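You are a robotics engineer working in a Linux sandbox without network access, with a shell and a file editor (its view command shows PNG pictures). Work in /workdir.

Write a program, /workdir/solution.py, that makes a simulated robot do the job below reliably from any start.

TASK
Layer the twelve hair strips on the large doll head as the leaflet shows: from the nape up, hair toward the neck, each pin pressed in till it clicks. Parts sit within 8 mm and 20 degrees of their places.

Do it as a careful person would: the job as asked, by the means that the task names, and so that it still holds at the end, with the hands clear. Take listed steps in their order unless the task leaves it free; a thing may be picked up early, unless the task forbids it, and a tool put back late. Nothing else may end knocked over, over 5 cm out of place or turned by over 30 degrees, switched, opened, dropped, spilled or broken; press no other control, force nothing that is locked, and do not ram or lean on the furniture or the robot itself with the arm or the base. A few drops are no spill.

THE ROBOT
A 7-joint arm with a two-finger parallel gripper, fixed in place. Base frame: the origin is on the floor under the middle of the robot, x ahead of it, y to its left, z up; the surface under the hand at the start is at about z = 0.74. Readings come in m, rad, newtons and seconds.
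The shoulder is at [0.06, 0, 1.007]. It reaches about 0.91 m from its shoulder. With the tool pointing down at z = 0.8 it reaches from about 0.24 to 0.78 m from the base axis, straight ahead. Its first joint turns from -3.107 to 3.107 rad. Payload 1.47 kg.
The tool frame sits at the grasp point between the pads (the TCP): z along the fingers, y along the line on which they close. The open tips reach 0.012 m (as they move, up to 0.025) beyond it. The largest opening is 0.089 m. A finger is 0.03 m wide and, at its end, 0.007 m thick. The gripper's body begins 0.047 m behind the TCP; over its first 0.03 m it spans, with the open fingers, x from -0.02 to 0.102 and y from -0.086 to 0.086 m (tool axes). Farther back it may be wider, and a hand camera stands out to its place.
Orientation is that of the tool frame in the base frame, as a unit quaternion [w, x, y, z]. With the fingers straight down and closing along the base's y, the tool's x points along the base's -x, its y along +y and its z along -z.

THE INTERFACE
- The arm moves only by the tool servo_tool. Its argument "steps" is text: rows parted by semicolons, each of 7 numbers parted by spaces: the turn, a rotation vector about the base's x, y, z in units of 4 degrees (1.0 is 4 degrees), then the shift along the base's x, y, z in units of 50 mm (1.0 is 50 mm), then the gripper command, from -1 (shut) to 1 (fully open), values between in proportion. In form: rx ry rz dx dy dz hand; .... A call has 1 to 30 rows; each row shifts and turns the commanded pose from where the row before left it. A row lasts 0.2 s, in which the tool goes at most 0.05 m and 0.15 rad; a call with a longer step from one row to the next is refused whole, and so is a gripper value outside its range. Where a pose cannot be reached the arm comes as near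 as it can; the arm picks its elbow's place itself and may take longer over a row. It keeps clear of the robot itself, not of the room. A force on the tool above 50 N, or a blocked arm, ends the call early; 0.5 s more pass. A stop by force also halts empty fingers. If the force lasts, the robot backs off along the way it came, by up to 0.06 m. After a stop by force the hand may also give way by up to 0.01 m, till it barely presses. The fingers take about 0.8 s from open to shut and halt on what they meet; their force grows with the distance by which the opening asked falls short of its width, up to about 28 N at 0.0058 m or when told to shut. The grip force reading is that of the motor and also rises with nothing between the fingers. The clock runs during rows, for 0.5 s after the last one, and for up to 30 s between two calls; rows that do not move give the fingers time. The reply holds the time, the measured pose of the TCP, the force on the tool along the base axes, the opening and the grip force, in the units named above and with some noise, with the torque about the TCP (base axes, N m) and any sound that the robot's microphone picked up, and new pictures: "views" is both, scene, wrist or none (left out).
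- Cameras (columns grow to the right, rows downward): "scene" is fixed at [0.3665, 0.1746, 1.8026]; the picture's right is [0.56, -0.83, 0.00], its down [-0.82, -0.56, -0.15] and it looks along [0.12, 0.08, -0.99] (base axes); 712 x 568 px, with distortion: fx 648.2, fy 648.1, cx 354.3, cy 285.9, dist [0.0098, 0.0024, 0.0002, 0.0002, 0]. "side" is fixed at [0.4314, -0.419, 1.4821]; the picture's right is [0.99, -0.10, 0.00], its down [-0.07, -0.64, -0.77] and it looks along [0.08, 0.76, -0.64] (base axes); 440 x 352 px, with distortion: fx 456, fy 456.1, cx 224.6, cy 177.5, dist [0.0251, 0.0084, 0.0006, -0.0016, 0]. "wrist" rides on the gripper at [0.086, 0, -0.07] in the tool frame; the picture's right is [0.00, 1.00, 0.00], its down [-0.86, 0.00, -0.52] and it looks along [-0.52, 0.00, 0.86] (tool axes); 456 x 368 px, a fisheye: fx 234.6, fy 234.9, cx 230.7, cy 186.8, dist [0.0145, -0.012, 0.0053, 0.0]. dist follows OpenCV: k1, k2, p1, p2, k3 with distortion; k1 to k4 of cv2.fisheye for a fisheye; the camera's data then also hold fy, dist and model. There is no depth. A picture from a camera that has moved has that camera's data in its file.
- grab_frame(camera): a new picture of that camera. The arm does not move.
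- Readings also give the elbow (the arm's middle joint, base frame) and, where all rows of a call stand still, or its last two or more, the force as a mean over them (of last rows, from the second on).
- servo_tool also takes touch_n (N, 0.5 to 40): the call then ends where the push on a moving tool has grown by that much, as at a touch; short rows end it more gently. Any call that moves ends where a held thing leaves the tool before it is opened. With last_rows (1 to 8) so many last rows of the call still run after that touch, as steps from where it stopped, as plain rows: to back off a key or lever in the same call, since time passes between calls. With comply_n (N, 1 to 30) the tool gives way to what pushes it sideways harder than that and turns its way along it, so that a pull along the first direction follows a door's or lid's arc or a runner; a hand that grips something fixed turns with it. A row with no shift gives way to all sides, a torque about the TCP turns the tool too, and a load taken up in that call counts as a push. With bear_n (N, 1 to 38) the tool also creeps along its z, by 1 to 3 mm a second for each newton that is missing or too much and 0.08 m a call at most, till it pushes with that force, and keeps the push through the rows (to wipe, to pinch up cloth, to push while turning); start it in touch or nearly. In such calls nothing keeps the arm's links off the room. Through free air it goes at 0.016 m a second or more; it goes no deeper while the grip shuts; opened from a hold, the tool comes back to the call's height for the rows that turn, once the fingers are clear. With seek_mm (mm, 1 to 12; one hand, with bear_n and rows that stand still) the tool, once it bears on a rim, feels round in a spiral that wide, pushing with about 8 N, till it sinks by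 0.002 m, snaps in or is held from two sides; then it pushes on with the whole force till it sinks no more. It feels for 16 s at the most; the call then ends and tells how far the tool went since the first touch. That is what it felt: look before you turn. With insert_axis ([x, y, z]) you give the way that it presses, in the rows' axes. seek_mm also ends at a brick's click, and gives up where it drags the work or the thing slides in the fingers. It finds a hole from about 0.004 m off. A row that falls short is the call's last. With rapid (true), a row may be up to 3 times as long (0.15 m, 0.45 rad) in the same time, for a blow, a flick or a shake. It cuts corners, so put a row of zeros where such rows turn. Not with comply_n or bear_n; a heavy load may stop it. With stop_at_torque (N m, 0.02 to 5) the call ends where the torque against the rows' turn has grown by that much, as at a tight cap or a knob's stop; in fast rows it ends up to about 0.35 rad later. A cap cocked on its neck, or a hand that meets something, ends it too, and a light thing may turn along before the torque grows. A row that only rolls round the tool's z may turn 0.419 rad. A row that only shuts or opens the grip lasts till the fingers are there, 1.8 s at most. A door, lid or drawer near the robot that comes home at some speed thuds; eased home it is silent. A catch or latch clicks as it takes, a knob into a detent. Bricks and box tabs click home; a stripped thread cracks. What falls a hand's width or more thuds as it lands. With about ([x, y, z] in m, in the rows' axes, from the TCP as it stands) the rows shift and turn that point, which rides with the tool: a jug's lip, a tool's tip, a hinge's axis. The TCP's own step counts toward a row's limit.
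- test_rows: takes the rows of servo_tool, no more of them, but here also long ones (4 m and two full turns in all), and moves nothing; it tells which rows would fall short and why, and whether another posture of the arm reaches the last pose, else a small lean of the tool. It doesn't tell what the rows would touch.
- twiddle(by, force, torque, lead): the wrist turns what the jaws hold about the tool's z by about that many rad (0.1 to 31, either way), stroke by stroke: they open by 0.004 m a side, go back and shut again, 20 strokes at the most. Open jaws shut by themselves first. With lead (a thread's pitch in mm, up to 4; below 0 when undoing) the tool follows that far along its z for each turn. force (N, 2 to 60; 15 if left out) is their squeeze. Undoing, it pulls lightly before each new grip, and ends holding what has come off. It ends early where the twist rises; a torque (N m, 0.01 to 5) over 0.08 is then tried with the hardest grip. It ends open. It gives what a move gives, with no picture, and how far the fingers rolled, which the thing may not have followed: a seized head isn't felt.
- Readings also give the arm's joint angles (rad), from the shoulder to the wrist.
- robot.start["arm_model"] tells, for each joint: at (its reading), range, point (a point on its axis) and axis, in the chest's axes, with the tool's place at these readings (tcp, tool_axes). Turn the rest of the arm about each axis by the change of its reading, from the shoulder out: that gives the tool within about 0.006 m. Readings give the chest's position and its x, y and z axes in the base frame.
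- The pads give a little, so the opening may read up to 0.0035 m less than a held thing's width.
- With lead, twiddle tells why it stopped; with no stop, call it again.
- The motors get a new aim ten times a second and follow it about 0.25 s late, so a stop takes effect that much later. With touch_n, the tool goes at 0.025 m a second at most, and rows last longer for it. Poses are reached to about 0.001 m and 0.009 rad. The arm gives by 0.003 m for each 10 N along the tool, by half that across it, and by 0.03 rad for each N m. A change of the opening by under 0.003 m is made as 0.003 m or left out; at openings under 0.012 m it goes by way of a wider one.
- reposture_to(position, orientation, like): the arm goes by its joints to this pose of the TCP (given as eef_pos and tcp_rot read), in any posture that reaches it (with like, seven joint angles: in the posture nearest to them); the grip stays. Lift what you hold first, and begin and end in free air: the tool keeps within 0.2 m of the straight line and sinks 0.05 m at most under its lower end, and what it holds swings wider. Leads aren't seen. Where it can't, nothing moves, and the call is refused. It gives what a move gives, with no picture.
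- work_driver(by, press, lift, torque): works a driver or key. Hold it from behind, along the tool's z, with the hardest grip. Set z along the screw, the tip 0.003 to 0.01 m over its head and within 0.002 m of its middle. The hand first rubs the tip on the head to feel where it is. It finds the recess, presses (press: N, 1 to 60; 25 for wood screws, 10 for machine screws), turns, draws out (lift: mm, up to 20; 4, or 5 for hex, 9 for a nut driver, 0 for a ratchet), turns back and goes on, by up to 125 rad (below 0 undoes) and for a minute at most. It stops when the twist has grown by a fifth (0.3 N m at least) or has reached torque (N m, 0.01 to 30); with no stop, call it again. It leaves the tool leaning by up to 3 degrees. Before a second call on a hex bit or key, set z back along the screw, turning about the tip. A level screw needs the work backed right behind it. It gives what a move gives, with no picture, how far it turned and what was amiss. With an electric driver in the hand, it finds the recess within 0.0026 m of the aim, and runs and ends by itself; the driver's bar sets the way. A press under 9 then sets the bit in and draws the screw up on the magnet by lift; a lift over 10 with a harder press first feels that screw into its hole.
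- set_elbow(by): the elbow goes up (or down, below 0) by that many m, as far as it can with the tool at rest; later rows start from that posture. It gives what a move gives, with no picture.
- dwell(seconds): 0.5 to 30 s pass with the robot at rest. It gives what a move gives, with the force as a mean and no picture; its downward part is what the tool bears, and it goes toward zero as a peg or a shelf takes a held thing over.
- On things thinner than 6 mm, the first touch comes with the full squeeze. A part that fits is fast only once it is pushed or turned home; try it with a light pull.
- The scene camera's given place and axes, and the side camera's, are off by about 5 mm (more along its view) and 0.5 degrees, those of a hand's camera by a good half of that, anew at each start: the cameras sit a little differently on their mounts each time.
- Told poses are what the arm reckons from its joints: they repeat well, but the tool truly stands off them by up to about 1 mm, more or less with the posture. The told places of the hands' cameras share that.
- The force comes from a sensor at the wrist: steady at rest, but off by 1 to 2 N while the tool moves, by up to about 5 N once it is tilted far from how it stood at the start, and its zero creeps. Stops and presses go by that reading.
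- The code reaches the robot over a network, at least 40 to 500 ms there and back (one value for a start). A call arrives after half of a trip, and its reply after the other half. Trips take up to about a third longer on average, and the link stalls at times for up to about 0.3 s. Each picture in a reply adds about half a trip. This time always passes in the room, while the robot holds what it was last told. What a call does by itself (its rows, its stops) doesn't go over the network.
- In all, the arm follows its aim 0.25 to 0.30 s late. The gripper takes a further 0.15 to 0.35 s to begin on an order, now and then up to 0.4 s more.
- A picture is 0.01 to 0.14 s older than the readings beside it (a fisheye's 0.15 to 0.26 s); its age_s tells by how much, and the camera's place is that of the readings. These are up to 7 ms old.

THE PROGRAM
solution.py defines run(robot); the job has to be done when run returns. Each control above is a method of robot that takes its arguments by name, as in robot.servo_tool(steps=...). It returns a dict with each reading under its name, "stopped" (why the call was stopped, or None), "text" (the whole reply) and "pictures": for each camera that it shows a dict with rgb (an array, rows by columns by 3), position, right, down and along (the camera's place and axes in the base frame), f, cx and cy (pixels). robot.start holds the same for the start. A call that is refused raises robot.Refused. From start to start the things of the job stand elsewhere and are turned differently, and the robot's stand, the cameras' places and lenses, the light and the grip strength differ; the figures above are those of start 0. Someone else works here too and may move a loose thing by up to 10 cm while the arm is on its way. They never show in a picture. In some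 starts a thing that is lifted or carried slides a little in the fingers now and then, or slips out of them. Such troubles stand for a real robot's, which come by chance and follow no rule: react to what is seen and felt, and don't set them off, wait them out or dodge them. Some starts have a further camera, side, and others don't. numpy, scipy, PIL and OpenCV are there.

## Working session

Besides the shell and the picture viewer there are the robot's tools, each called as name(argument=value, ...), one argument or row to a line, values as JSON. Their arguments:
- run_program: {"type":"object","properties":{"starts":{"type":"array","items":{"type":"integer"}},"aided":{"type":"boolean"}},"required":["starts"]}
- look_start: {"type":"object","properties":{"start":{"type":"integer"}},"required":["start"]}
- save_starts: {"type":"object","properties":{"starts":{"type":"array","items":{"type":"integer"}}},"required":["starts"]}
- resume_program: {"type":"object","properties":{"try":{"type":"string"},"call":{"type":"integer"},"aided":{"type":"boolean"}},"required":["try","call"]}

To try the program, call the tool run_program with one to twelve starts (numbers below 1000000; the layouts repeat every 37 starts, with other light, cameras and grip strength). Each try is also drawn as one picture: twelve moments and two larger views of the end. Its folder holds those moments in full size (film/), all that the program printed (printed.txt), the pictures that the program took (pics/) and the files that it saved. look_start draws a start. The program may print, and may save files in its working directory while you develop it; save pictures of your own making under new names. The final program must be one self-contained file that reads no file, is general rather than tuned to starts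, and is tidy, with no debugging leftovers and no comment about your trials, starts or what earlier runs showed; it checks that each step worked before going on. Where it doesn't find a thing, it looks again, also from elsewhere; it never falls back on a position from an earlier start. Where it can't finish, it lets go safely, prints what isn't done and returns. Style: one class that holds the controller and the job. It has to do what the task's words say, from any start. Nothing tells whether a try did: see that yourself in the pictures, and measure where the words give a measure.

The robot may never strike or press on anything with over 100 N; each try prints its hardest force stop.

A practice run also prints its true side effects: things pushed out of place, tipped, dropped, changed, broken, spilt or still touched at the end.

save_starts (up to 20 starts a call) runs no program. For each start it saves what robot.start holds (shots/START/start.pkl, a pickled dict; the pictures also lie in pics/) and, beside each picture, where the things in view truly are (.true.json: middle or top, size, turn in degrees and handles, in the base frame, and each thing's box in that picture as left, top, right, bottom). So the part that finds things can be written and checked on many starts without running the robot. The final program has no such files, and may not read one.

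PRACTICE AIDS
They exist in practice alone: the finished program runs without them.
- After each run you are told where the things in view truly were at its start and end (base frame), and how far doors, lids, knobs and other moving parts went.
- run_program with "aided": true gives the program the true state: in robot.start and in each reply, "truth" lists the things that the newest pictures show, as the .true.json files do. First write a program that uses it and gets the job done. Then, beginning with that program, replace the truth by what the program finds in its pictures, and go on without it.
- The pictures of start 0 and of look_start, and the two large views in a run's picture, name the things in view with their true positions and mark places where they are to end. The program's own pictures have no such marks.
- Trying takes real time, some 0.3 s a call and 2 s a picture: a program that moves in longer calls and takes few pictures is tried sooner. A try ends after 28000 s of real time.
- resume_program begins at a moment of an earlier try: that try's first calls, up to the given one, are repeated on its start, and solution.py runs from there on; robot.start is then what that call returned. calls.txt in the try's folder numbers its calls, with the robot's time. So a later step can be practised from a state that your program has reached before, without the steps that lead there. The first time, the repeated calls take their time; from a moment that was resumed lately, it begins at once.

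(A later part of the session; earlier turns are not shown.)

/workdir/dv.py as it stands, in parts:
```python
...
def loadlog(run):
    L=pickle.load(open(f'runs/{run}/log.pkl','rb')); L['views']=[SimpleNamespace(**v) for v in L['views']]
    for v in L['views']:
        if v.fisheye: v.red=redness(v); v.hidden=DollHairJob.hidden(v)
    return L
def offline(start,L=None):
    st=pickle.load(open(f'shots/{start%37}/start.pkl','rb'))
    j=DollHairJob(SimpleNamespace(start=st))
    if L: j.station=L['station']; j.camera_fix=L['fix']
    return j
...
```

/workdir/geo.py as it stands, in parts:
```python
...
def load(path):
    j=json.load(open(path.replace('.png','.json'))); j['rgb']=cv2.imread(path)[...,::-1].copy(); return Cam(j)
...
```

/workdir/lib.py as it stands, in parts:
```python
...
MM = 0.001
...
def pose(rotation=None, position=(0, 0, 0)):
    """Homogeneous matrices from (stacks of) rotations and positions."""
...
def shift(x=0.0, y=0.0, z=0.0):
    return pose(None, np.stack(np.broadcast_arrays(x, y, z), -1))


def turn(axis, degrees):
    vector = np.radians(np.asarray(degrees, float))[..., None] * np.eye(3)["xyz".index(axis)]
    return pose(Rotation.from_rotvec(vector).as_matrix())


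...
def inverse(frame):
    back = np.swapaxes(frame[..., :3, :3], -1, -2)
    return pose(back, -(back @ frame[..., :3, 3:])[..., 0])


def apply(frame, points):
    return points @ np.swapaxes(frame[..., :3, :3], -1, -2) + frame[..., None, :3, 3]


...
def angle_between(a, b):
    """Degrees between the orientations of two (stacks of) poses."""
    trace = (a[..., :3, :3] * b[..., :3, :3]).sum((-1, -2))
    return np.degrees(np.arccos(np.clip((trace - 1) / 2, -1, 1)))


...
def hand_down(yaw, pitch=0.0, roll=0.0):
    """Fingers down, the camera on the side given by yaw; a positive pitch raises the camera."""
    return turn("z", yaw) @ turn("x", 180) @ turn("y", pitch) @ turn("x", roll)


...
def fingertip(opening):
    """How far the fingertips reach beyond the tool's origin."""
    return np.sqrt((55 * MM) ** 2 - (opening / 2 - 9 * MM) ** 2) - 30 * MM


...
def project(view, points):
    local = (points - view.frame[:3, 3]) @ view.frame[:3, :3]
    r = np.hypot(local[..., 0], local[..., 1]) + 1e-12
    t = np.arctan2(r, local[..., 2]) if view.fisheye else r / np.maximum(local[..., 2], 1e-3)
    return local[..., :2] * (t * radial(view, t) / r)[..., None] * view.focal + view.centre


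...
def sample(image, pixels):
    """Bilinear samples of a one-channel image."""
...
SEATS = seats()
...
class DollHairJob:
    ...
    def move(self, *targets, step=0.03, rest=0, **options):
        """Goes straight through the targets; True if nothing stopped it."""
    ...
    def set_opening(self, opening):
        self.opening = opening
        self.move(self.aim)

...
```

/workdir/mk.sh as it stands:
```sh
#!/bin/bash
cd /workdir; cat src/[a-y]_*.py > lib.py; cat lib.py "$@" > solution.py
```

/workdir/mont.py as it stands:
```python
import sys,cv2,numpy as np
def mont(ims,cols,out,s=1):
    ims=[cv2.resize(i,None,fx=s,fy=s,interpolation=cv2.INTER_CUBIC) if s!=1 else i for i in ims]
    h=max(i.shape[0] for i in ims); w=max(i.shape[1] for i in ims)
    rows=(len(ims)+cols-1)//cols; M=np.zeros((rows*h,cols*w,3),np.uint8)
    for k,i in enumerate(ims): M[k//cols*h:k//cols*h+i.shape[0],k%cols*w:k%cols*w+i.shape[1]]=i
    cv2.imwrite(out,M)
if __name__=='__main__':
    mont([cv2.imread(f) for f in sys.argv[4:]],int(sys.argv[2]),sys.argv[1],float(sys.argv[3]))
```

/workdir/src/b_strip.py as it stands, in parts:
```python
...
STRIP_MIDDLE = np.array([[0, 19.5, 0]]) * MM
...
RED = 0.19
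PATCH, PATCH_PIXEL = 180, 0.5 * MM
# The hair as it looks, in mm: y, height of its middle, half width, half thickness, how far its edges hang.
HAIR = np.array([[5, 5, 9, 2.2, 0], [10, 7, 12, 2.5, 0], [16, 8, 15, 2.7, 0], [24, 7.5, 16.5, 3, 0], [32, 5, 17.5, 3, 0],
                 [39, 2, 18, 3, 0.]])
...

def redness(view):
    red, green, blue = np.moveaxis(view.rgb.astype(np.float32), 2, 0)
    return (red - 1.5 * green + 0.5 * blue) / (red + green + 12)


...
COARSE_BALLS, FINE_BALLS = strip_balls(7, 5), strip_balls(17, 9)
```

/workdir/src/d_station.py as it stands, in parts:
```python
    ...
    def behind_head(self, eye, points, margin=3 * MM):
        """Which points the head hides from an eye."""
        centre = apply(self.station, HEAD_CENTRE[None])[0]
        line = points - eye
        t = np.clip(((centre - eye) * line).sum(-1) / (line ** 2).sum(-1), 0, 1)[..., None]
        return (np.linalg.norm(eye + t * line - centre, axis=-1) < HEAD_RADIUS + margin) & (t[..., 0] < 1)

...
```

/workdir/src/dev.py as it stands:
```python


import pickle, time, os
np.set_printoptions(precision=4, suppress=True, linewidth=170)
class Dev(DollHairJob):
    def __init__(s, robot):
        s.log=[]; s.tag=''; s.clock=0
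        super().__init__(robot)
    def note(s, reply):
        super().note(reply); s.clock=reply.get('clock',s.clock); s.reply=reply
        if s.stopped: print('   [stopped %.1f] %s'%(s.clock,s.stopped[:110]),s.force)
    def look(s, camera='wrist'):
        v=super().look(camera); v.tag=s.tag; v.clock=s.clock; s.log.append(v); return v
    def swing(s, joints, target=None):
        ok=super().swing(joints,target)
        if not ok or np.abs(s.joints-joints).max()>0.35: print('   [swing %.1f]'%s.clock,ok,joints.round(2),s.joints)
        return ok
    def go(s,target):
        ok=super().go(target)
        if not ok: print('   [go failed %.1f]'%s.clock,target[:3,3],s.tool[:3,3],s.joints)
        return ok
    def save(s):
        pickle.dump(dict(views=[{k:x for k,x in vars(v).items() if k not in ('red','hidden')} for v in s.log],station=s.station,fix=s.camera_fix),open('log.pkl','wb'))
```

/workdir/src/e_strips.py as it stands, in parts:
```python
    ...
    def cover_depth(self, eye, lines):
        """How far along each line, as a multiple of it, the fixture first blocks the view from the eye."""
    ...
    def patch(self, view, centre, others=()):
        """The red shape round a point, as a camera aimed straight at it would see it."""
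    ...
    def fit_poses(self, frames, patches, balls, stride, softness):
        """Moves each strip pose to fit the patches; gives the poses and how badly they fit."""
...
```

View /workdir/v/a.png

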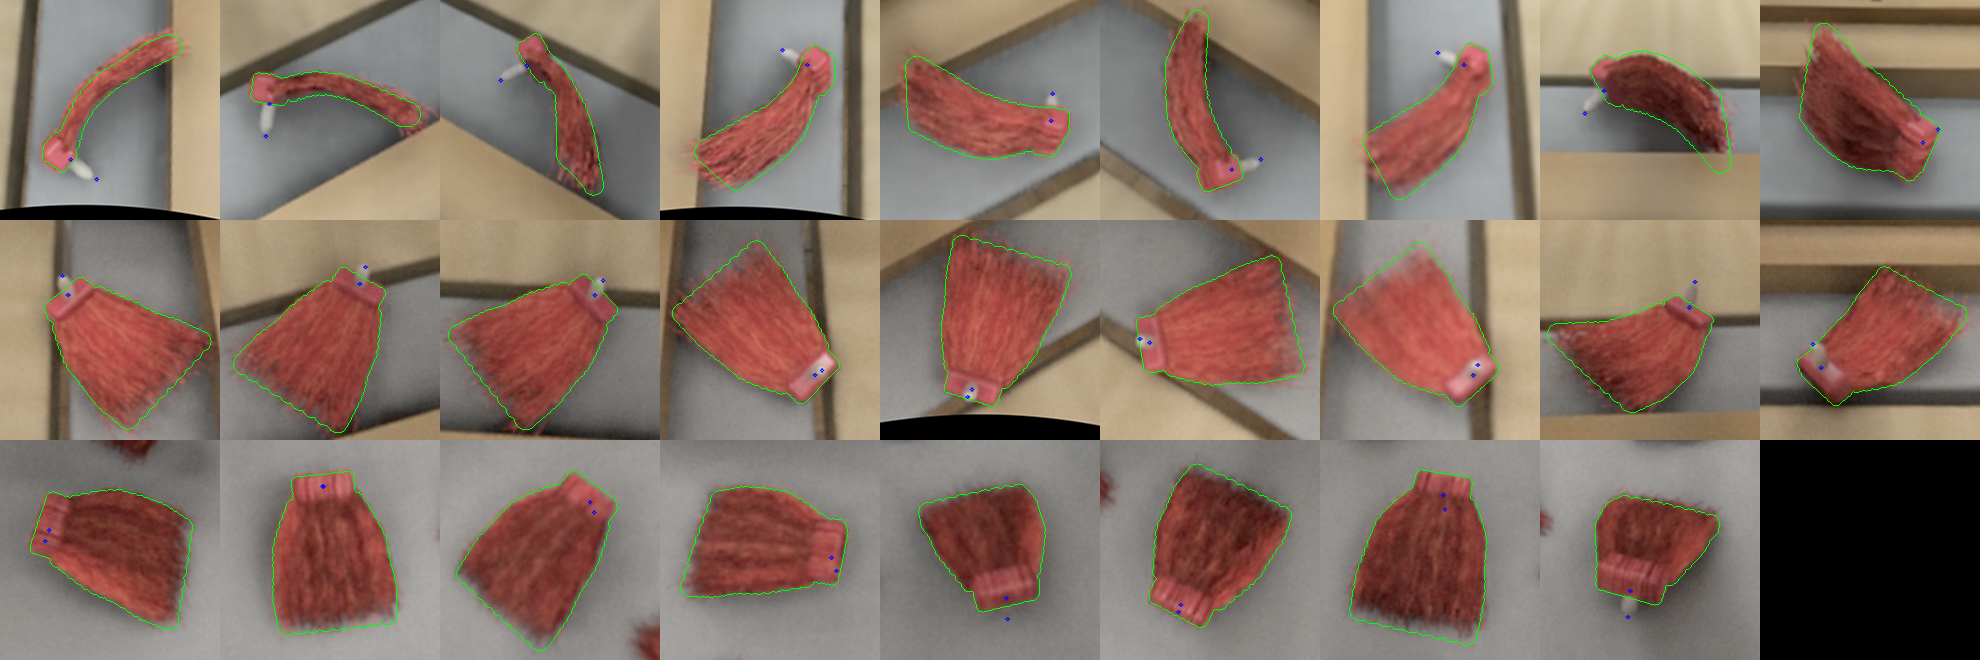

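```bash
cd /workdir; python3 - <<'EOF'
s=open('src/b_strip.py').read()
a=s.index("HAIR = np.array"); b=s.index("def redness")
s=s[:a]+'''HAIR = np.array([[5, 5.3, 11.3, 2.7], [10, 7.1, 14.3, 2.1], [16, 8.3, 16.7, 2.1], [24, 7.8, 17.6, 2.5],
                 [32, 4.9, 19, 2.6], [41.5, 1, 19, 3.2]])


def strip_balls(rows, columns):
    """Balls (x, y, z, radius, weight) that make up the red part of a strip: its bound end and its hair."""
    across = np.linspace(-1, 1, columns)
    ring = [(t, i, j) for t in across for i in (-1, 1) for j in (-1, 1)]
    ring += [(t, i, j) for t in (-1, 1) for i, j in ((0, 1), (0, -1), (1, 0), (-1, 0))]
    balls = [[7.05 * t, 1.9 * i, 4.4 + 2.4 * j, 2, 2] for t, i, j in ring]
    for y in np.linspace(HAIR[0, 0], HAIR[-1, 0], rows):
        z, width, radius = (np.interp(y, HAIR[:, 0], column) for column in HAIR.T[1:])
        balls += [[(width - radius) * t, y, z - 0.65 * t * t, radius, 1 if y < 35 else 0.4] for t in across]
    return np.array(balls) * [MM, MM, MM, MM, 1]


'''+s[b:]
s=s.replace("half width, half thickness, how far its edges hang.","half width, half thickness.")
open('src/b_strip.py','w').write(s)
EOF
cat >> src/e_strips.py <<'EOF'

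    def fit_strip(self, views, centre, others=(), guess=None):
        """The pose of the strip near a point, searched afresh unless guessed, and its misfit; None without one."""
        patches = [patch for patch in (self.patch(view, centre, others) for view in views)
                   if len(patch.edge) > 15 and (patch.cover > patch.reach - 0.01)[60:120, 60:120].mean() > 0.35]
        if len(patches) < min(2, len(views)):
            return None, np.inf
        if guess is None:
            lying = np.array([turn("z", yaw) @ turn("y", roll) @ turn("x", -12 * (roll == 0)) @ shift(0, -0.021, -0.005)
                              for yaw in range(0, 360, 45) for roll in (0, 60, -60, 180)])
            frames, costs = self.fit_poses(pose(None, centre) @ lying, patches, COARSE_BALLS, 3,
                                           np.linspace(6, 2, 16) * MM)
            frames = frames[np.argsort(costs)]
            frames = frames[~np.triu(angle_between(frames[:, None], frames[None]) < 12, 1).any(0)][:4]
        else:
            frames = guess[None]
        frames, costs = self.fit_poses(frames, patches, FINE_BALLS, 1, np.linspace(2.5, 1, 12) * MM)
        self.dbg = frames, costs, len(patches)
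        return frames[costs.argmin()], costs.min()

    def find_strips(self, views):
        """Poses of the strips that lie round the head."""
        x, y, z = np.meshgrid(np.arange(-186, 246, 3), np.arange(-330, 331, 3), (5, 12, 19), indexing="ij")
        cells = apply(self.station, np.stack([x, y, z], -1).reshape(-1, 3) * MM)
        votes, looks = np.zeros(len(cells)), np.zeros(len(cells))
        for view in views:
            eye, pixels = view.frame[:3, 3], project(view, cells)
            seen = (sample(view.hidden, pixels) == 0) & (self.cover_depth(eye, cells - eye) > 1)
            seen &= ~self.behind_head(eye, cells, 16 * MM if self.seated else 2 * MM)
            looks += seen
            votes += seen & (sample(view.red, pixels) > RED)
        filled = (votes >= np.maximum(1, 0.7 * looks)) * np.minimum(votes / 2, 1)
        found = []
        for _ in range(24):
            mass = cv2.GaussianBlur(filled.reshape(x.shape).sum(2), (0, 0), 3)
            if mass.max() < 0.25:
                break
            peak = cells.reshape(x.shape + (3,))[np.unravel_index(mass.argmax(), mass.shape)][1]
            near = np.linalg.norm((cells - peak)[:, :2], axis=1) < 0.028
            frame, misfit = self.fit_strip(views, np.average(cells[near], 0, filled[near]), found)
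            filled[np.linalg.norm((cells - peak)[:, :2], axis=1) < 0.015] = 0
            if frame is not None:
                filled[cKDTree(apply(frame, COARSE_BALLS[:, :3])[:, :2]).query(cells[:, :2], distance_upper_bound=0.012)[0] < 1] = 0
                found.append(frame)
                self.dbgs.append((mass.max(), self.dbg))
        return found
EOF
./mk.sh
cat >> dv.py <<'EOF'
def truth(start):
    T=[]
    import glob
    for f in glob.glob(f'shots/{start%37}/pics/*.true.json'):
        for t in json.load(open(f))['things']:
            if 'strip' in t['name'] and not any(np.allclose(t['centre'],u['centre']) for u in T): T.append(t)
    return T
def versus(frame,T):
    c=apply(frame,np.array([[0,19.5,0.5]])*MM)[0]; t=min(T,key=lambda t:np.linalg.norm(c-t['centre']))
    yaw=np.degrees(np.arctan2(frame[1,0],frame[0,0]))+180
    return (c-t['centre'])*1e3,(yaw-t['yaw']+180)%360-180,np.degrees(np.arccos(frame[2,2]))-t['tilt'],t['tilt']
EOF
cat > t14.py <<'EOF'
from dv import *
import time
for run in sys.argv[1:]:
    st=int(run.split('start')[1]); L=loadlog(run); j=offline(st,L); V=[v for v in L['views'] if v.tag=='survey']; T=truth(st); j.dbgs=[]
    t=time.time(); F=j.find_strips(V); print(run,len(F),len(T),time.time()-t)
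    for f,(m,(fr,c,n)) in zip(F,j.dbgs):
        d,dy,dt,tl=versus(f,T); print('  mass %.2f n%d'%(m,n),d.round(1),'dyaw %.1f dtilt %.1f tilt %d'%(dy,dt,tl),c.round(0),angle_between(fr,f).round(0),(apply(inverse(j.station)@f,STRIP_MIDDLE)[0]*1e3).round(0))
EOF
python3 t14.py 008_start8 008_start27
```

```text
008_start8 12 12 4.731488466262817
  mass 2.65 n4 [ 0.1  0.1 -1.7] dyaw 2.3 dtilt 5.0 tilt 2 [30. 30. 54. 56.] [  0.   0. 172. 134.] [193. -94.  11.]
  mass 2.60 n5 [-0.4  1.3 -0.9] dyaw -1.7 dtilt 1.2 tilt 171 [37. 50. 75. 85.] [  0. 175. 129. 154.] [ -28. -208.   10.]
  mass 2.59 n4 [-0.8  0.7 -1.3] dyaw 1.9 dtilt 3.3 tilt 18 [23. 40. 59. 75.] [  0. 179. 160.  67.] [113.   6.   4.]
  mass 2.57 n5 [-0.6  0.2 -2.4] dyaw -1.8 dtilt 1.3 tilt 18 [27. 48. 75. 77.] [  0. 179. 130. 139.] [176.  -9.   3.]
  mass 2.55 n5 [-1.2  0.9 -1.4] dyaw -0.1 dtilt 0.7 tilt 2 [19. 26. 20. 27.] [  0. 155.   2. 155.] [-69. -99.   8.]
  mass 2.46 n5 [-0.5  0.6 -1.4] dyaw 0.5 dtilt 1.8 tilt 2 [29. 41. 65. 64.] [  0. 175. 134. 146.] [  69. -101.   10.]
  mass 2.44 n5 [-0.2 -0.  -0.7] dyaw -2.1 dtilt 0.5 tilt 18 [32. 53. 61. 61.] [  0. 178. 119. 131.] [-86. 217.   2.]
  mass 2.44 n5 [-0.2  0.7 -2.3] dyaw -0.2 dtilt -0.2 tilt 18 [25. 45. 60. 64.] [  0. 177. 152. 155.] [184.  66.   4.]
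  mass 2.36 n4 [ 0.   1.4 -3.1] dyaw 0.1 dtilt -1.5 tilt 18 [25. 52. 52. 64.] [  0. 179. 178. 122.] [-10. 205.   0.]
  mass 2.36 n4 [-1.2  0.2 -1.6] dyaw 0.3 dtilt -1.0 tilt 18 [30. 57. 67. 70.] [  0. 177. 157. 157.] [  97. -219.    3.]
  mass 2.22 n3 [ 5.6 -1.6 -8.7] dyaw -1.8 dtilt -5.0 tilt 18 [23. 31. 38. 27.] [  0. 148. 162. 170.] [223. 204.  -2.]
  mass 2.13 n4 [-1.3  0.8 -2.2] dyaw 0.7 dtilt 1.6 tilt 2 [ 9.  9. 21.  9.] [  0.   4. 158.   4.] [-104. -170.    7.]
008_start27 12 12 4.825701713562012
  mass 2.70 n4 [ 2.  -1.7 12.2] dyaw 179.4 dtilt 154.6 tilt 18 [37. 40. 45. 48.] [  0. 167. 175. 166.] [194.  50.  18.]
  mass 2.62 n4 [ 0.8  1.  -0.9] dyaw -2.9 dtilt 5.2 tilt 18 [31. 47. 58. 33.] [  0. 177. 176.   4.] [127.  11.   3.]
  mass 2.61 n4 [-0.5  0.8 -0.2] dyaw 3.0 dtilt 4.0 tilt 18 [26. 44. 63. 68.] [  0. 177. 151. 169.] [112. -57.   4.]
  mass 2.58 n2 [-0.4  2.2 -1.4] dyaw -1.0 dtilt 5.6 tilt 18 [22. 35. 44. 57.] [  0. 177. 178.  58.] [57. 71.  2.]
  mass 2.47 n5 [-2.1  0.8 -1.1] dyaw -1.2 dtilt 0.9 tilt 18 [24. 45. 79. 45.] [  0. 173. 146. 168.] [-107.  -71.    0.]
  mass 2.44 n5 [0.2 2.  0.5] dyaw 1.5 dtilt 4.6 tilt 47 [36. 62. 44. 62.] [  0. 154. 146. 156.] [125. 104.   8.]
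  mass 2.43 n4 [1.2 0.6 0.1] dyaw 0.5 dtilt -0.1 tilt 18 [29. 57. 72. 74.] [  0. 177. 152. 158.] [199. -27.   5.]
  mass 2.20 n4 [-1.7  1.9  0.1] dyaw -0.6 dtilt 0.8 tilt 47 [18. 52. 51. 58.] [  0. 122. 159. 180.] [-87.  91.   6.]
  mass 2.16 n3 [1.9 2.9 0. ] dyaw 0.5 dtilt -0.4 tilt 18 [39. 39. 32. 42.] [145. 138.   0. 174.] [199. 210.   5.]
  mass 2.09 n5 [-1.2  0.3 -0. ] dyaw -0.5 dtilt 5.4 tilt 2 [30. 25. 63. 25.] [140.   0. 175.   0.] [ -47. -179.    9.]
  mass 1.81 n4 [-1.2  3.7 -2.4] dyaw 2.0 dtilt -0.2 tilt 47 [25. 44. 73. 69.] [  0. 162. 178.  52.] [125. 198.   6.]
  mass 1.13 n5 [-1.7 -0.9  3.2] dyaw -2.9 dtilt -2.7 tilt 74 [34. 54. 34. 34.] [  0. 180.   0.   1.] [  36. -194.   14.]
```

```bash
cd /workdir; tail -8 runs/006_start1/calls.txt | cut -c1-260; cat runs/006_start1/printed.txt | tail -12 | cut -c1-220
cat > src/x3.py <<'EOF'

def run(robot):
    st=pickle.load(open('/workdir/shots/1/start.pkl','rb'))
    r=robot.dwell(seconds=0.5); st.update({k:v for k,v in r.items() if k!='pictures'})
    real=robot.start; robot.start=st
    j=Dev(robot); j.opening=0.0
    j.station=shift(0.4322,0.3588,0.74)@turn('z',45)
    S=j.station@SEATS[1]
    print('tool in seat',(inverse(S)@j.tool).round(4),j.force,j.width)
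    j.set_opening(0.04); j.move(j.aim@shift(z=-0.012),rest=2)
    def tool(Y,z,w,pitch=0):
        # finger's rear corner at strip (0,Y,z)
        return S@shift(0,Y*MM,z*MM)@hand_down(-90,pitch)@shift(15*MM,0,-fingertip(w))
    for Y,z in [(2,1),(3.5,1),(4.5,1),(5.5,1),(7,1),(9,1),(11,1),(13,1),(15,1),(18,1),(21,1),(25,1),(29,1),(33,0),(38,-1),(44,-1),(52,-1),(57,-1),(62,-1),(66,-1),(69,-1),(71,-1),(73,-1),(75,-1),(3,6),(3,7.5),(3,9),(35,8),(35,9.5),(35,11),(35,12.5)]:
        j.move(tool(Y,z,0.024),rest=1,touch_n=5); j.set_opening(0.0); j.move(j.aim,rest=1)
        print('Y',Y,'z',z,'w',j.width,j.force,j.reply['grip_force'],(apply(inverse(S)@j.tool,np.array([[-0.015,0,fingertip(0.024)]]))[0]*1e3).round(1))
        j.set_opening(0.04)
    j.move(tool(0,25,0.0)); j.set_opening(0.0)
    for Y,p in [(0,0),(3,0),(6,0),(9,0),(12,0),(15,0),(18,0),(22,0),(26,0),(30,0),(50,0),(54,0),(58,0),(62,0),(66,0),(69,0),(72,0),(74,0)]:
        j.move(tool(Y,14,0.0,p),rest=2); f0=j.force
        j.move(tool(Y,1,0.0,p),step=0.0008,touch_n=1.5); stop=j.stopped
        print('Y',Y,bool(stop),(j.force-f0).round(1),(apply(inverse(S)@j.tool,np.array([[-0.015,0,fingertip(0.0)]]))[0]*1e3).round(1))
        j.move(tool(Y,14,0.0,p))
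    j.move(tool(0,60,0.0))
    j.look(); j.save()
EOF
./mk.sh src/dev.py src/x3.py
```

```text
33 36.7 s servo_tool
34 37.9 s servo_tool
35 39.2 s servo_tool
36 40.4 s servo_tool
37 41.7 s servo_tool
38 42.9 s servo_tool
39 44.2 s servo_tool
40 44.3 s grab_frame
tcp_rot: [-0.092, 0.895, 0.376, 0.222]
wrist_force: [-6.5, -5.2, 13.3]
mean force: [-6.14, -4.98, 13.26]
moment: [-0.18, 0.18, -0.01]
grip_width: 0.0179
grip_force: 28.4
joint angles: [0.709, -0.108, 0.061, 2.534, 0.073, 0.232, -0.091]
elbow: [0.073, 0.0161, 1.3041]
joints allow a turn about the tool's z of: [3.316, -3.142]
chest position: [-0.0003, -0.0003, 1.0069]
chest axes: [[1.0, 0.0, 0.0003], [0.0, 1.0, 0.0003], [-0.0003, -0.0003, 1.0]]
heard: snap
```

resume_program(
  try="006_start1",
  call=39,
)

```text
start 1: the program ran to its end; ended at 283 s after 185 calls; force stops 1, the hardest at 50 N; side effects: none; picture: runs/009_start1/film.png
truly, at the start (base frame, m): pinned hair strip middle [0.483, 0.571, 0.751], turned -158.0 degrees; pinned hair strip middle [0.549, 0.516, 0.744], turned 61.0 degrees; pinned hair strip middle [0.449, 0.501, 0.748], turned -82.0 degrees; pinned hair strip middle [0.245, 0.475, 0.744], turned 130.0 degrees; pinned hair strip middle [0.329, 0.537, 0.744], turned 174.0 degrees; pinned hair strip middle [0.267, 0.352, 0.744], turned 67.0 degrees; pinned hair strip middle [0.65, 0.321, 0.75], turned 156.0 degrees; pinned hair strip middle [0.437, 0.248, 0.744], turned 75.0 degrees; pinned hair strip middle [0.416, 0.181, 0.744], turned 35.0 degrees; pinned hair strip middle [0.518, 0.166, 0.744], turned 107.0 degrees; pinned hair strip middle [0.593, 0.426, 0.744], turned 175.0 degrees; pinned hair strip middle [0.538, 0.363, 0.744], turned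 162.0 degrees; doll eye box middle [0.187, 0.499, 0.748], turned 39.0 degrees; teal mailer right front ear middle [0.046, 0.631, 0.741], turned to -0.0 degrees (shut 90.0, open 0.0); lace card middle [0.264, 0.578, 0.748], turned 48.0 degrees; teal mailer right inner wall middle [0.179, 0.634, 0.741], turned to 0.0 degrees (shut 90.0, open 0.0)
truly, at the end (base frame, m): pinned hair strip middle [0.483, 0.571, 0.751], turned -158.0 degrees; pinned hair strip middle [0.549, 0.516, 0.744], turned 61.0 degrees; pinned hair strip middle [0.449, 0.501, 0.748], turned -82.0 degrees; pinned hair strip middle [0.398, 0.325, 0.877], turned -44.0 degrees; pinned hair strip middle [0.329, 0.537, 0.744], turned 174.0 degrees; pinned hair strip middle [0.267, 0.352, 0.744], turned 67.0 degrees; pinned hair strip middle [0.65, 0.321, 0.75], turned 156.0 degrees; pinned hair strip middle [0.437, 0.248, 0.744], turned 75.0 degrees; pinned hair strip middle [0.416, 0.181, 0.744], turned 35.0 degrees; pinned hair strip middle [0.518, 0.166, 0.744], turned 107.0 degrees; pinned hair strip middle [0.593, 0.426, 0.744], turned 175.0 degrees; pinned hair strip middle [0.538, 0.363, 0.744], turned 162.0 degrees; doll eye box middle [0.187, 0.499, 0.748], turned 39.0 degrees; lace card middle [0.264, 0.578, 0.748], turned 48.0 degrees; cracked eye middle [0.665, 0.113, 0.757], turned -45.0 degrees; leaflet middle [0.67, 0.597, 0.873], turned -45.0 degrees
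truly, parts that move: teal mailer right front ear turns from 90 (shut) to 0 (open) degrees: -0 at the start, -0 to -0 on the way, -0 at the end; teal mailer right inner wall turns from 90 (shut) to 0 (open) degrees: 0 at the start, 0 to 0 on the way, 0 at the end; teal mailer right wall top turns from 90 (shut) to 0 (open) degrees: 0 at the start, 0 to 0 on the way, 0 at the end
[ 0.1  3.2 10.2]
   [stopped 235.3] stopped in row 7: the force on the tool changed by as much as was asked; the commanded pose now lies on the ro [-0.5 -0.3  1.6]
Y 15 True [-0.5 -0.7  1.6] [ 0.1  5.5 10.2]
   [stopped 239.1] stopped in row 5: the force on the tool changed by as much as was asked; the commanded pose now lies on the ro [-0.3  0.1  0.5]
Y 18 True [-0.1 -0.4  0.4] [ 0.1  8.6 10.9]
   [stopped 242.6] stopped in row 4: the force on the tool changed by as much as was asked; the commanded pose now lies on the ro [-0.3  0.4  0.3]
Y 22 True [-0.1  0.3  0.3] [-0.3 13.3 12.2]
   [stopped 246.0] stopped in row 3: the force on the tool changed by as much as was asked; the commanded pose now lies on the ro [-0.4  0.1  0.5]
Y 26 True [-0.2 -0.2  0.7] [-0.3 16.9 12.9]
   [stopped 249.3] stopped in row 3: the force on the tool changed by as much as was asked; the commanded pose now lies on the ro [-0.1 -0.1  0.8]
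Y 30 True [ 0.2 -0.3  0.6] [ 0.5 21.4 12.8]
   [stopped 252.9] stopped in row 4: the force on the tool changed by as much as was asked; the commanded pose now lies on the ro [-0.3 -0.1  0.5]
Y 50 True [ 0.  -0.4  0.5] [-0.3 41.1 13. ]
   [stopped 256.3] stopped in row 3: the force on the tool changed by as much as was asked; the commanded pose now lies on the ro [-0.1  0.   0.7]
Y 54 True [-0.1 -0.2  0.8] [ 0.4 45.2 12.9]
   [stopped 259.8] stopped in row 4: the force on the tool changed by as much as was asked; the commanded pose now lies on the ro [-0.4 -0.1  0.4]
Y 58 True [-0.2 -0.3  0.4] [-0.2 49.3 12.8]
   [stopped 263.4] stopped in row 5: the force on the tool changed by as much as was asked; the commanded pose now lies on the ro [-0.8 -0.2  1.3]
Y 62 True [-0.6 -0.2  1.3] [-0.8 52.6 11.8]
   [stopped 267.4] stopped in row 6: the force on the tool changed by as much as was asked; the commanded pose now lies on the ro [-0.3 -0.1  0.5]
Y 66 True [-0.2 -0.2  0.5] [-0.2 56.7 11.1]
   [stopped 271.5] stopped in row 7: the force on the tool changed by as much as was asked; the commanded pose now lies on the ro [-0.8 -0.5  0.6]
Y 69 True [-0.4 -0.6  0.6] [ 0.7 59.4 10. ]
   [stopped 276.0] stopped in row 9: the force on the tool changed by as much as was asked; the commanded pose now lies on the ro [-1.1 -0.6  1. ]
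Y 72 True [-1.1 -0.6  1.1] [-0.4 62.2  9.3]
   [stopped 280.3] stopped in row 8: the force on the tool changed by as much as was asked; the commanded pose now lies on the ro [-0.4 -0.3  0.7]
Y 74 True [-0.3 -0.5  0.7] [-0.1 63.4  9.3]
```

```bash
cd /workdir; cut -c1-150 runs/009_start1/printed.txt | grep -v "changed by as much" | head -60
```

```text
tool in seat [[ 0.0094 -1.      0.0024  0.    ]
 [-0.9999 -0.0094  0.0034 -0.0132]
 [-0.0033 -0.0025 -1.      0.0267]
 [ 0.      0.      0.      1.    ]] [-6.17 -4.87 13.2 ] 0.0179
Y 2 z 1 w 0.0179 [-6.42 -5.57  8.58] 27.6 [-0.   3.6 -1. ]
Y 3.5 z 1 w 0.0179 [-4.65 -4.07  8.32] 28.3 [-0.   4.2 -0.2]
   [stopped 61.8] stopped in row 1: the force on the tool passed its limit at 50 N (the readings are from after the stop); the c [-1.6  -1.63  3.29]
Y 4.5 z 1 w 0.0193 [-1.96 -0.83  1.06] 28.0 [-0.3  6.1 -0.9]
Y 5.5 z 1 w 0.0193 [-0.19  0.13  2.51] 27.0 [-0.2  6.6 -1.2]
Y 7 z 1 w 0.0199 [0.3  0.97 0.61] 28.0 [-0.6  7.8 -0.9]
Y 9 z 1 w 0.0221 [ 0.32 -0.3   0.92] 27.9 [ 0.4 10.5 -1. ]
Y 11 z 1 w 0.0227 [0.   0.07 0.35] 27.8 [-0.2 12.1 -1.4]
Y 13 z 1 w 0.0244 [-0.06 -0.23  0.46] 27.8 [ 0.2 14.6 -1.6]
Y 15 z 1 w 0.0252 [-0.12  0.11  0.22] 28.0 [-0.  16.2 -1.5]
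Y 18 z 1 w 0.026 [0.14 0.44 0.22] 27.2 [-0.1 19.4 -1.9]
Y 21 z 1 w 0.026 [0.01 0.17 0.2 ] 27.7 [-0.2 21.6 -1.3]
Y 25 z 1 w 0.0263 [0.07 0.4  0.12] 27.5 [ 0.2 26.3 -1.6]
Y 29 z 1 w 0.0269 [-0.12  0.32  0.26] 27.8 [-0.4 30.  -1.7]
Y 33 z 0 w 0.0272 [-0.3  -0.67  1.74] 27.4 [-0.1 34.3 -2.2]
Y 38 z -1 w 0.0277 [0.1  0.02 2.26] 27.5 [-0.4 38.9 -2.7]
Y 44 z -1 w 0.0277 [0.18 0.   0.32] 27.7 [-0.4 45.  -3.3]
Y 52 z -1 w 0.0277 [0.07 0.38 0.02] 27.7 [-0.4 53.2 -3.2]
Y 57 z -1 w 0.0277 [0.24 0.16 0.18] 27.5 [-0.3 58.3 -3. ]
Y 62 z -1 w 0.0277 [-0.06  0.45  0.28] 27.7 [-0.1 62.5 -3.3]
Y 66 z -1 w 0.0277 [-0.14  0.27 -0.04] 27.8 [ 0.4 66.9 -3.8]
Y 69 z -1 w 0.0277 [-0.05  0.31  0.18] 27.6 [ 0.1 70.  -3.4]
Y 71 z -1 w 0.0 [-1.81 -1.27 -1.19] 22.7 [-0.4 73.2 -3.9]
Y 73 z -1 w 0.0 [-0.13  0.03 -0.08] 21.7 [-0.1 74.1 -3.5]
Y 75 z -1 w 0.0 [ 0.01  0.67 -0.11] 22.3 [-0.4 75.6 -3.6]
Y 3 z 6 w 0.0 [-5.96 -5.54 -0.04] 22.1 [ 0.1 73.  -3.7]
Y 3 z 7.5 w 0.0 [-8.49 -7.71  0.11] 22.2 [ 0.6 73.2 -4.6]
Y 3 z 9 w 0.0 [0.34 1.47 0.51] 21.9 [ 0.  -3.8  7.9]
Y 35 z 8 w 0.0269 [-0.03  0.42 -0.1 ] 27.8 [ 0.1 28.5  6. ]
Y 35 z 9.5 w 0.0269 [-0.39  0.19 -0.03] 27.9 [ 0.2 27.8  8.1]
Y 35 z 11 w 0.0263 [-0.26  0.31 -0.01] 28.0 [-0.3 28.4  9.4]
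Y 35 z 12.5 w 0.0255 [-0.05  0.25 -0.07] 28.1 [-0.1 28.7 10.8]
Y 0 True [-0.3  0.3  0.4] [ 0.1 -7.3 -0.5]
Y 3 True [0.2 0.1 0.4] [-0.5 -5.1 -0.3]
Y 6 True [-0.2 -0.2  0.1] [ 0.2 -2.6 10. ]
Y 9 True [-0.2 -0.2  0.5] [ 0.2  0.8 10.1]
Y 12 True [-0.2 -0.   0. ] [ 0.1  3.2 10.2]
Y 15 True [-0.5 -0.7  1.6] [ 0.1  5.5 10.2]
Y 18 True [-0.1 -0.4  0.4] [ 0.1  8.6 10.9]
Y 22 True [-0.1  0.3  0.3] [-0.3 13.3 12.2]
Y 26 True [-0.2 -0.2  0.7] [-0.3 16.9 12.9]
Y 30 True [ 0.2 -0.3  0.6] [ 0.5 21.4 12.8]
Y 50 True [ 0.  -0.4  0.5] [-0.3 41.1 13. ]
Y 54 True [-0.1 -0.2  0.8] [ 0.4 45.2 12.9]
Y 58 True [-0.2 -0.3  0.4] [-0.2 49.3 12.8]
Y 62 True [-0.6 -0.2  1.3] [-0.8 52.6 11.8]
Y 66 True [-0.2 -0.2  0.5] [-0.2 56.7 11.1]
Y 69 True [-0.4 -0.6  0.6] [ 0.7 59.4 10. ]
Y 72 True [-1.1 -0.6  1.1] [-0.4 62.2  9.3]
Y 74 True [-0.3 -0.5  0.7] [-0.1 63.4  9.3]
```

```bash
cd /workdir; grep -rh "stopped in row" runs/00[456]*/printed.txt | cut -c1-420 | sort | uniq -c | sort -rn | head -5; head -30 runs/006_start1/printed.txt | cut -c1-200; python3 -c "
import pickle;print(pickle.load(open('heads.pkl','rb'))[:3] if isinstance(pickle.load(open('heads.pkl','rb')),list) else type(pickle.load(open('heads.pkl','rb'))))"; python3 -c "
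import pickle,numpy as np;h=pickle.load(open('/workdir/heads.pkl','rb'));print([np.round(h[k],3).tolist() for k in (1,8,27)])"
```

```text
      1 touch stopped in row 13: the force on the tool changed by as much as was asked; the commanded pose now lies on the row's line, as far along as the tool got [ 0.68  1.    0.63 -0.08 -0.02  0.06] w 0.0179 28.1 F [0.7, 1.4, 0.9] None []
      1 0.0888 0.0888 stopped in row 22: the force on the tool changed by as much as was asked; the commanded pose now lies on the row's line, as far along as the tool got [ 0.5607 -0.0195  0.7531] [0.0, 0.2, 0.5]
      1 0.06 0.0599 stopped in row 9: the force on the tool changed by as much as was asked; the commanded pose now lies on the row's line, as far along as the tool got [ 0.5596 -0.0198  0.7617] [-0.1, 0.1, 0.8]
      1 0.04 0.04 stopped in row 8: the force on the tool changed by as much as was asked; the commanded pose now lies on the row's line, as far along as the tool got [ 0.5606 -0.0202  0.7648] [0.2, 0.2, 0.4]
      1 0.03 0.03 stopped in row 7: the force on the tool changed by as much as was asked; the commanded pose now lies on the row's line, as far along as the tool got [ 0.5598 -0.0201  0.7653] [-0.2, 0.4, 0.7]
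1.0
[[-0.7286 -0.6428 -0.2367  0.2286]
 [-0.6113  0.766  -0.1986  0.4613]
 [ 0.309   0.     -0.9511  0.7786]
 [ 0.      0.      0.      1.    ]]
[1.176, 0.333, -0.024, 1.695, 0.145, 1.403, -2.735]
0.0005 [-0.14 -0.07  0.11 -0.16 -0.05  0.05]
0.0005 [-0.64  0.03  0.11 -0.16 -0.05  0.05]
0.0005 [-0.24  0.43  0.01 -0.16 -0.05  0.05]
-0.0002 [-0.14  0.43  0.11 -0.16 -0.05  0.05]
-0.0002 [ 0.06  0.43  0.11 -0.16 -0.05  0.05]
0.002 [ 0.06 -0.07  0.01 -0.12 -0.16  0.06]
0.005 [-0.34  0.43  0.01 -0.16 -0.05  0.05]
-0.005 [ 0.36 -0.17 -0.09 -0.12 -0.16  0.06]
0.01 [-0.14 -0.07  0.21 -0.16 -0.05  0.05]
-0.01 [ 0.36 -0.17 -0.19 -0.13 -0.17 -0.05]
0 [-0.14  0.03 -0.29 -0.16 -0.05  0.05]
0 [-0.14  0.03 -0.29 -0.16 -0.05  0.05]
pre None [ 0.16  0.37 -0.12 -0.16 -0.05  0.05] w 0.028 0.0 F [-0.4, -0.3, 0.4] None []
at None [-0.14 -0.37 -0.19 -0.16 -0.05  0.05] w 0.028 0.0 F [0.3, 0.0, 0.1] None []
shut None [-0.04 -0.37 -0.19 -0.16 -0.05  0.05] w 0.0179 28.1 F [0.3, 0.1, 0.2] [0.24, 0.01, 0.12] []
shut None [-0.04 -0.37 -0.09 -0.16 -0.05  0.05] w 0.0179 27.8 F [0.2, -0.1, 0.1] [0.23, 0.01, 0.13] []
lift None [ 0.36 -0.37  0.01 -0.16 -0.05  0.05] w 0.0179 28.3 F [0.1, 0.1, 0.0] None []
rp None [ 0.25 -0.28 -0.05 -0.08 -0.02  0.06] w 0.0179 27.6 F [0.0, 0.5, 0.1] None []
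[0.712, -0.384, 0.047, 2.566, 0.07, 0.475, -0.089]
near None [ 0.13 -0.08  0.13 -0.14  0.05  0.21] w 0.0179 28.7 F [-0.1, 0.4, 0.1] None []
touch stopped in row 13: the force on the tool changed by as much as was asked; the commanded pose now lies on the row's line, as far along as the tool got [ 0.68  1.    0.63 -0.08 -0.02  0.06] w 0.01
[ 0.19 -1.32  3.81]
push None [ 0.25  0.47  1.42 -0.08 -0.02  0.06] w 0.0179 27.8 F [1.5, 2.5, 1.9] [1.17, 2.17, 1.79] []
[ 0.12 -1.09  3.82] [ 0.6865 -2.931   0.4689]
<class 'dict'>
[[0.396, 44.0, 0.436, 0.367, 0.826], [0.396, 316.0, 0.21, -0.367, 0.826], [0.397, 92.0, 0.308, 0.451, 0.826]]
```

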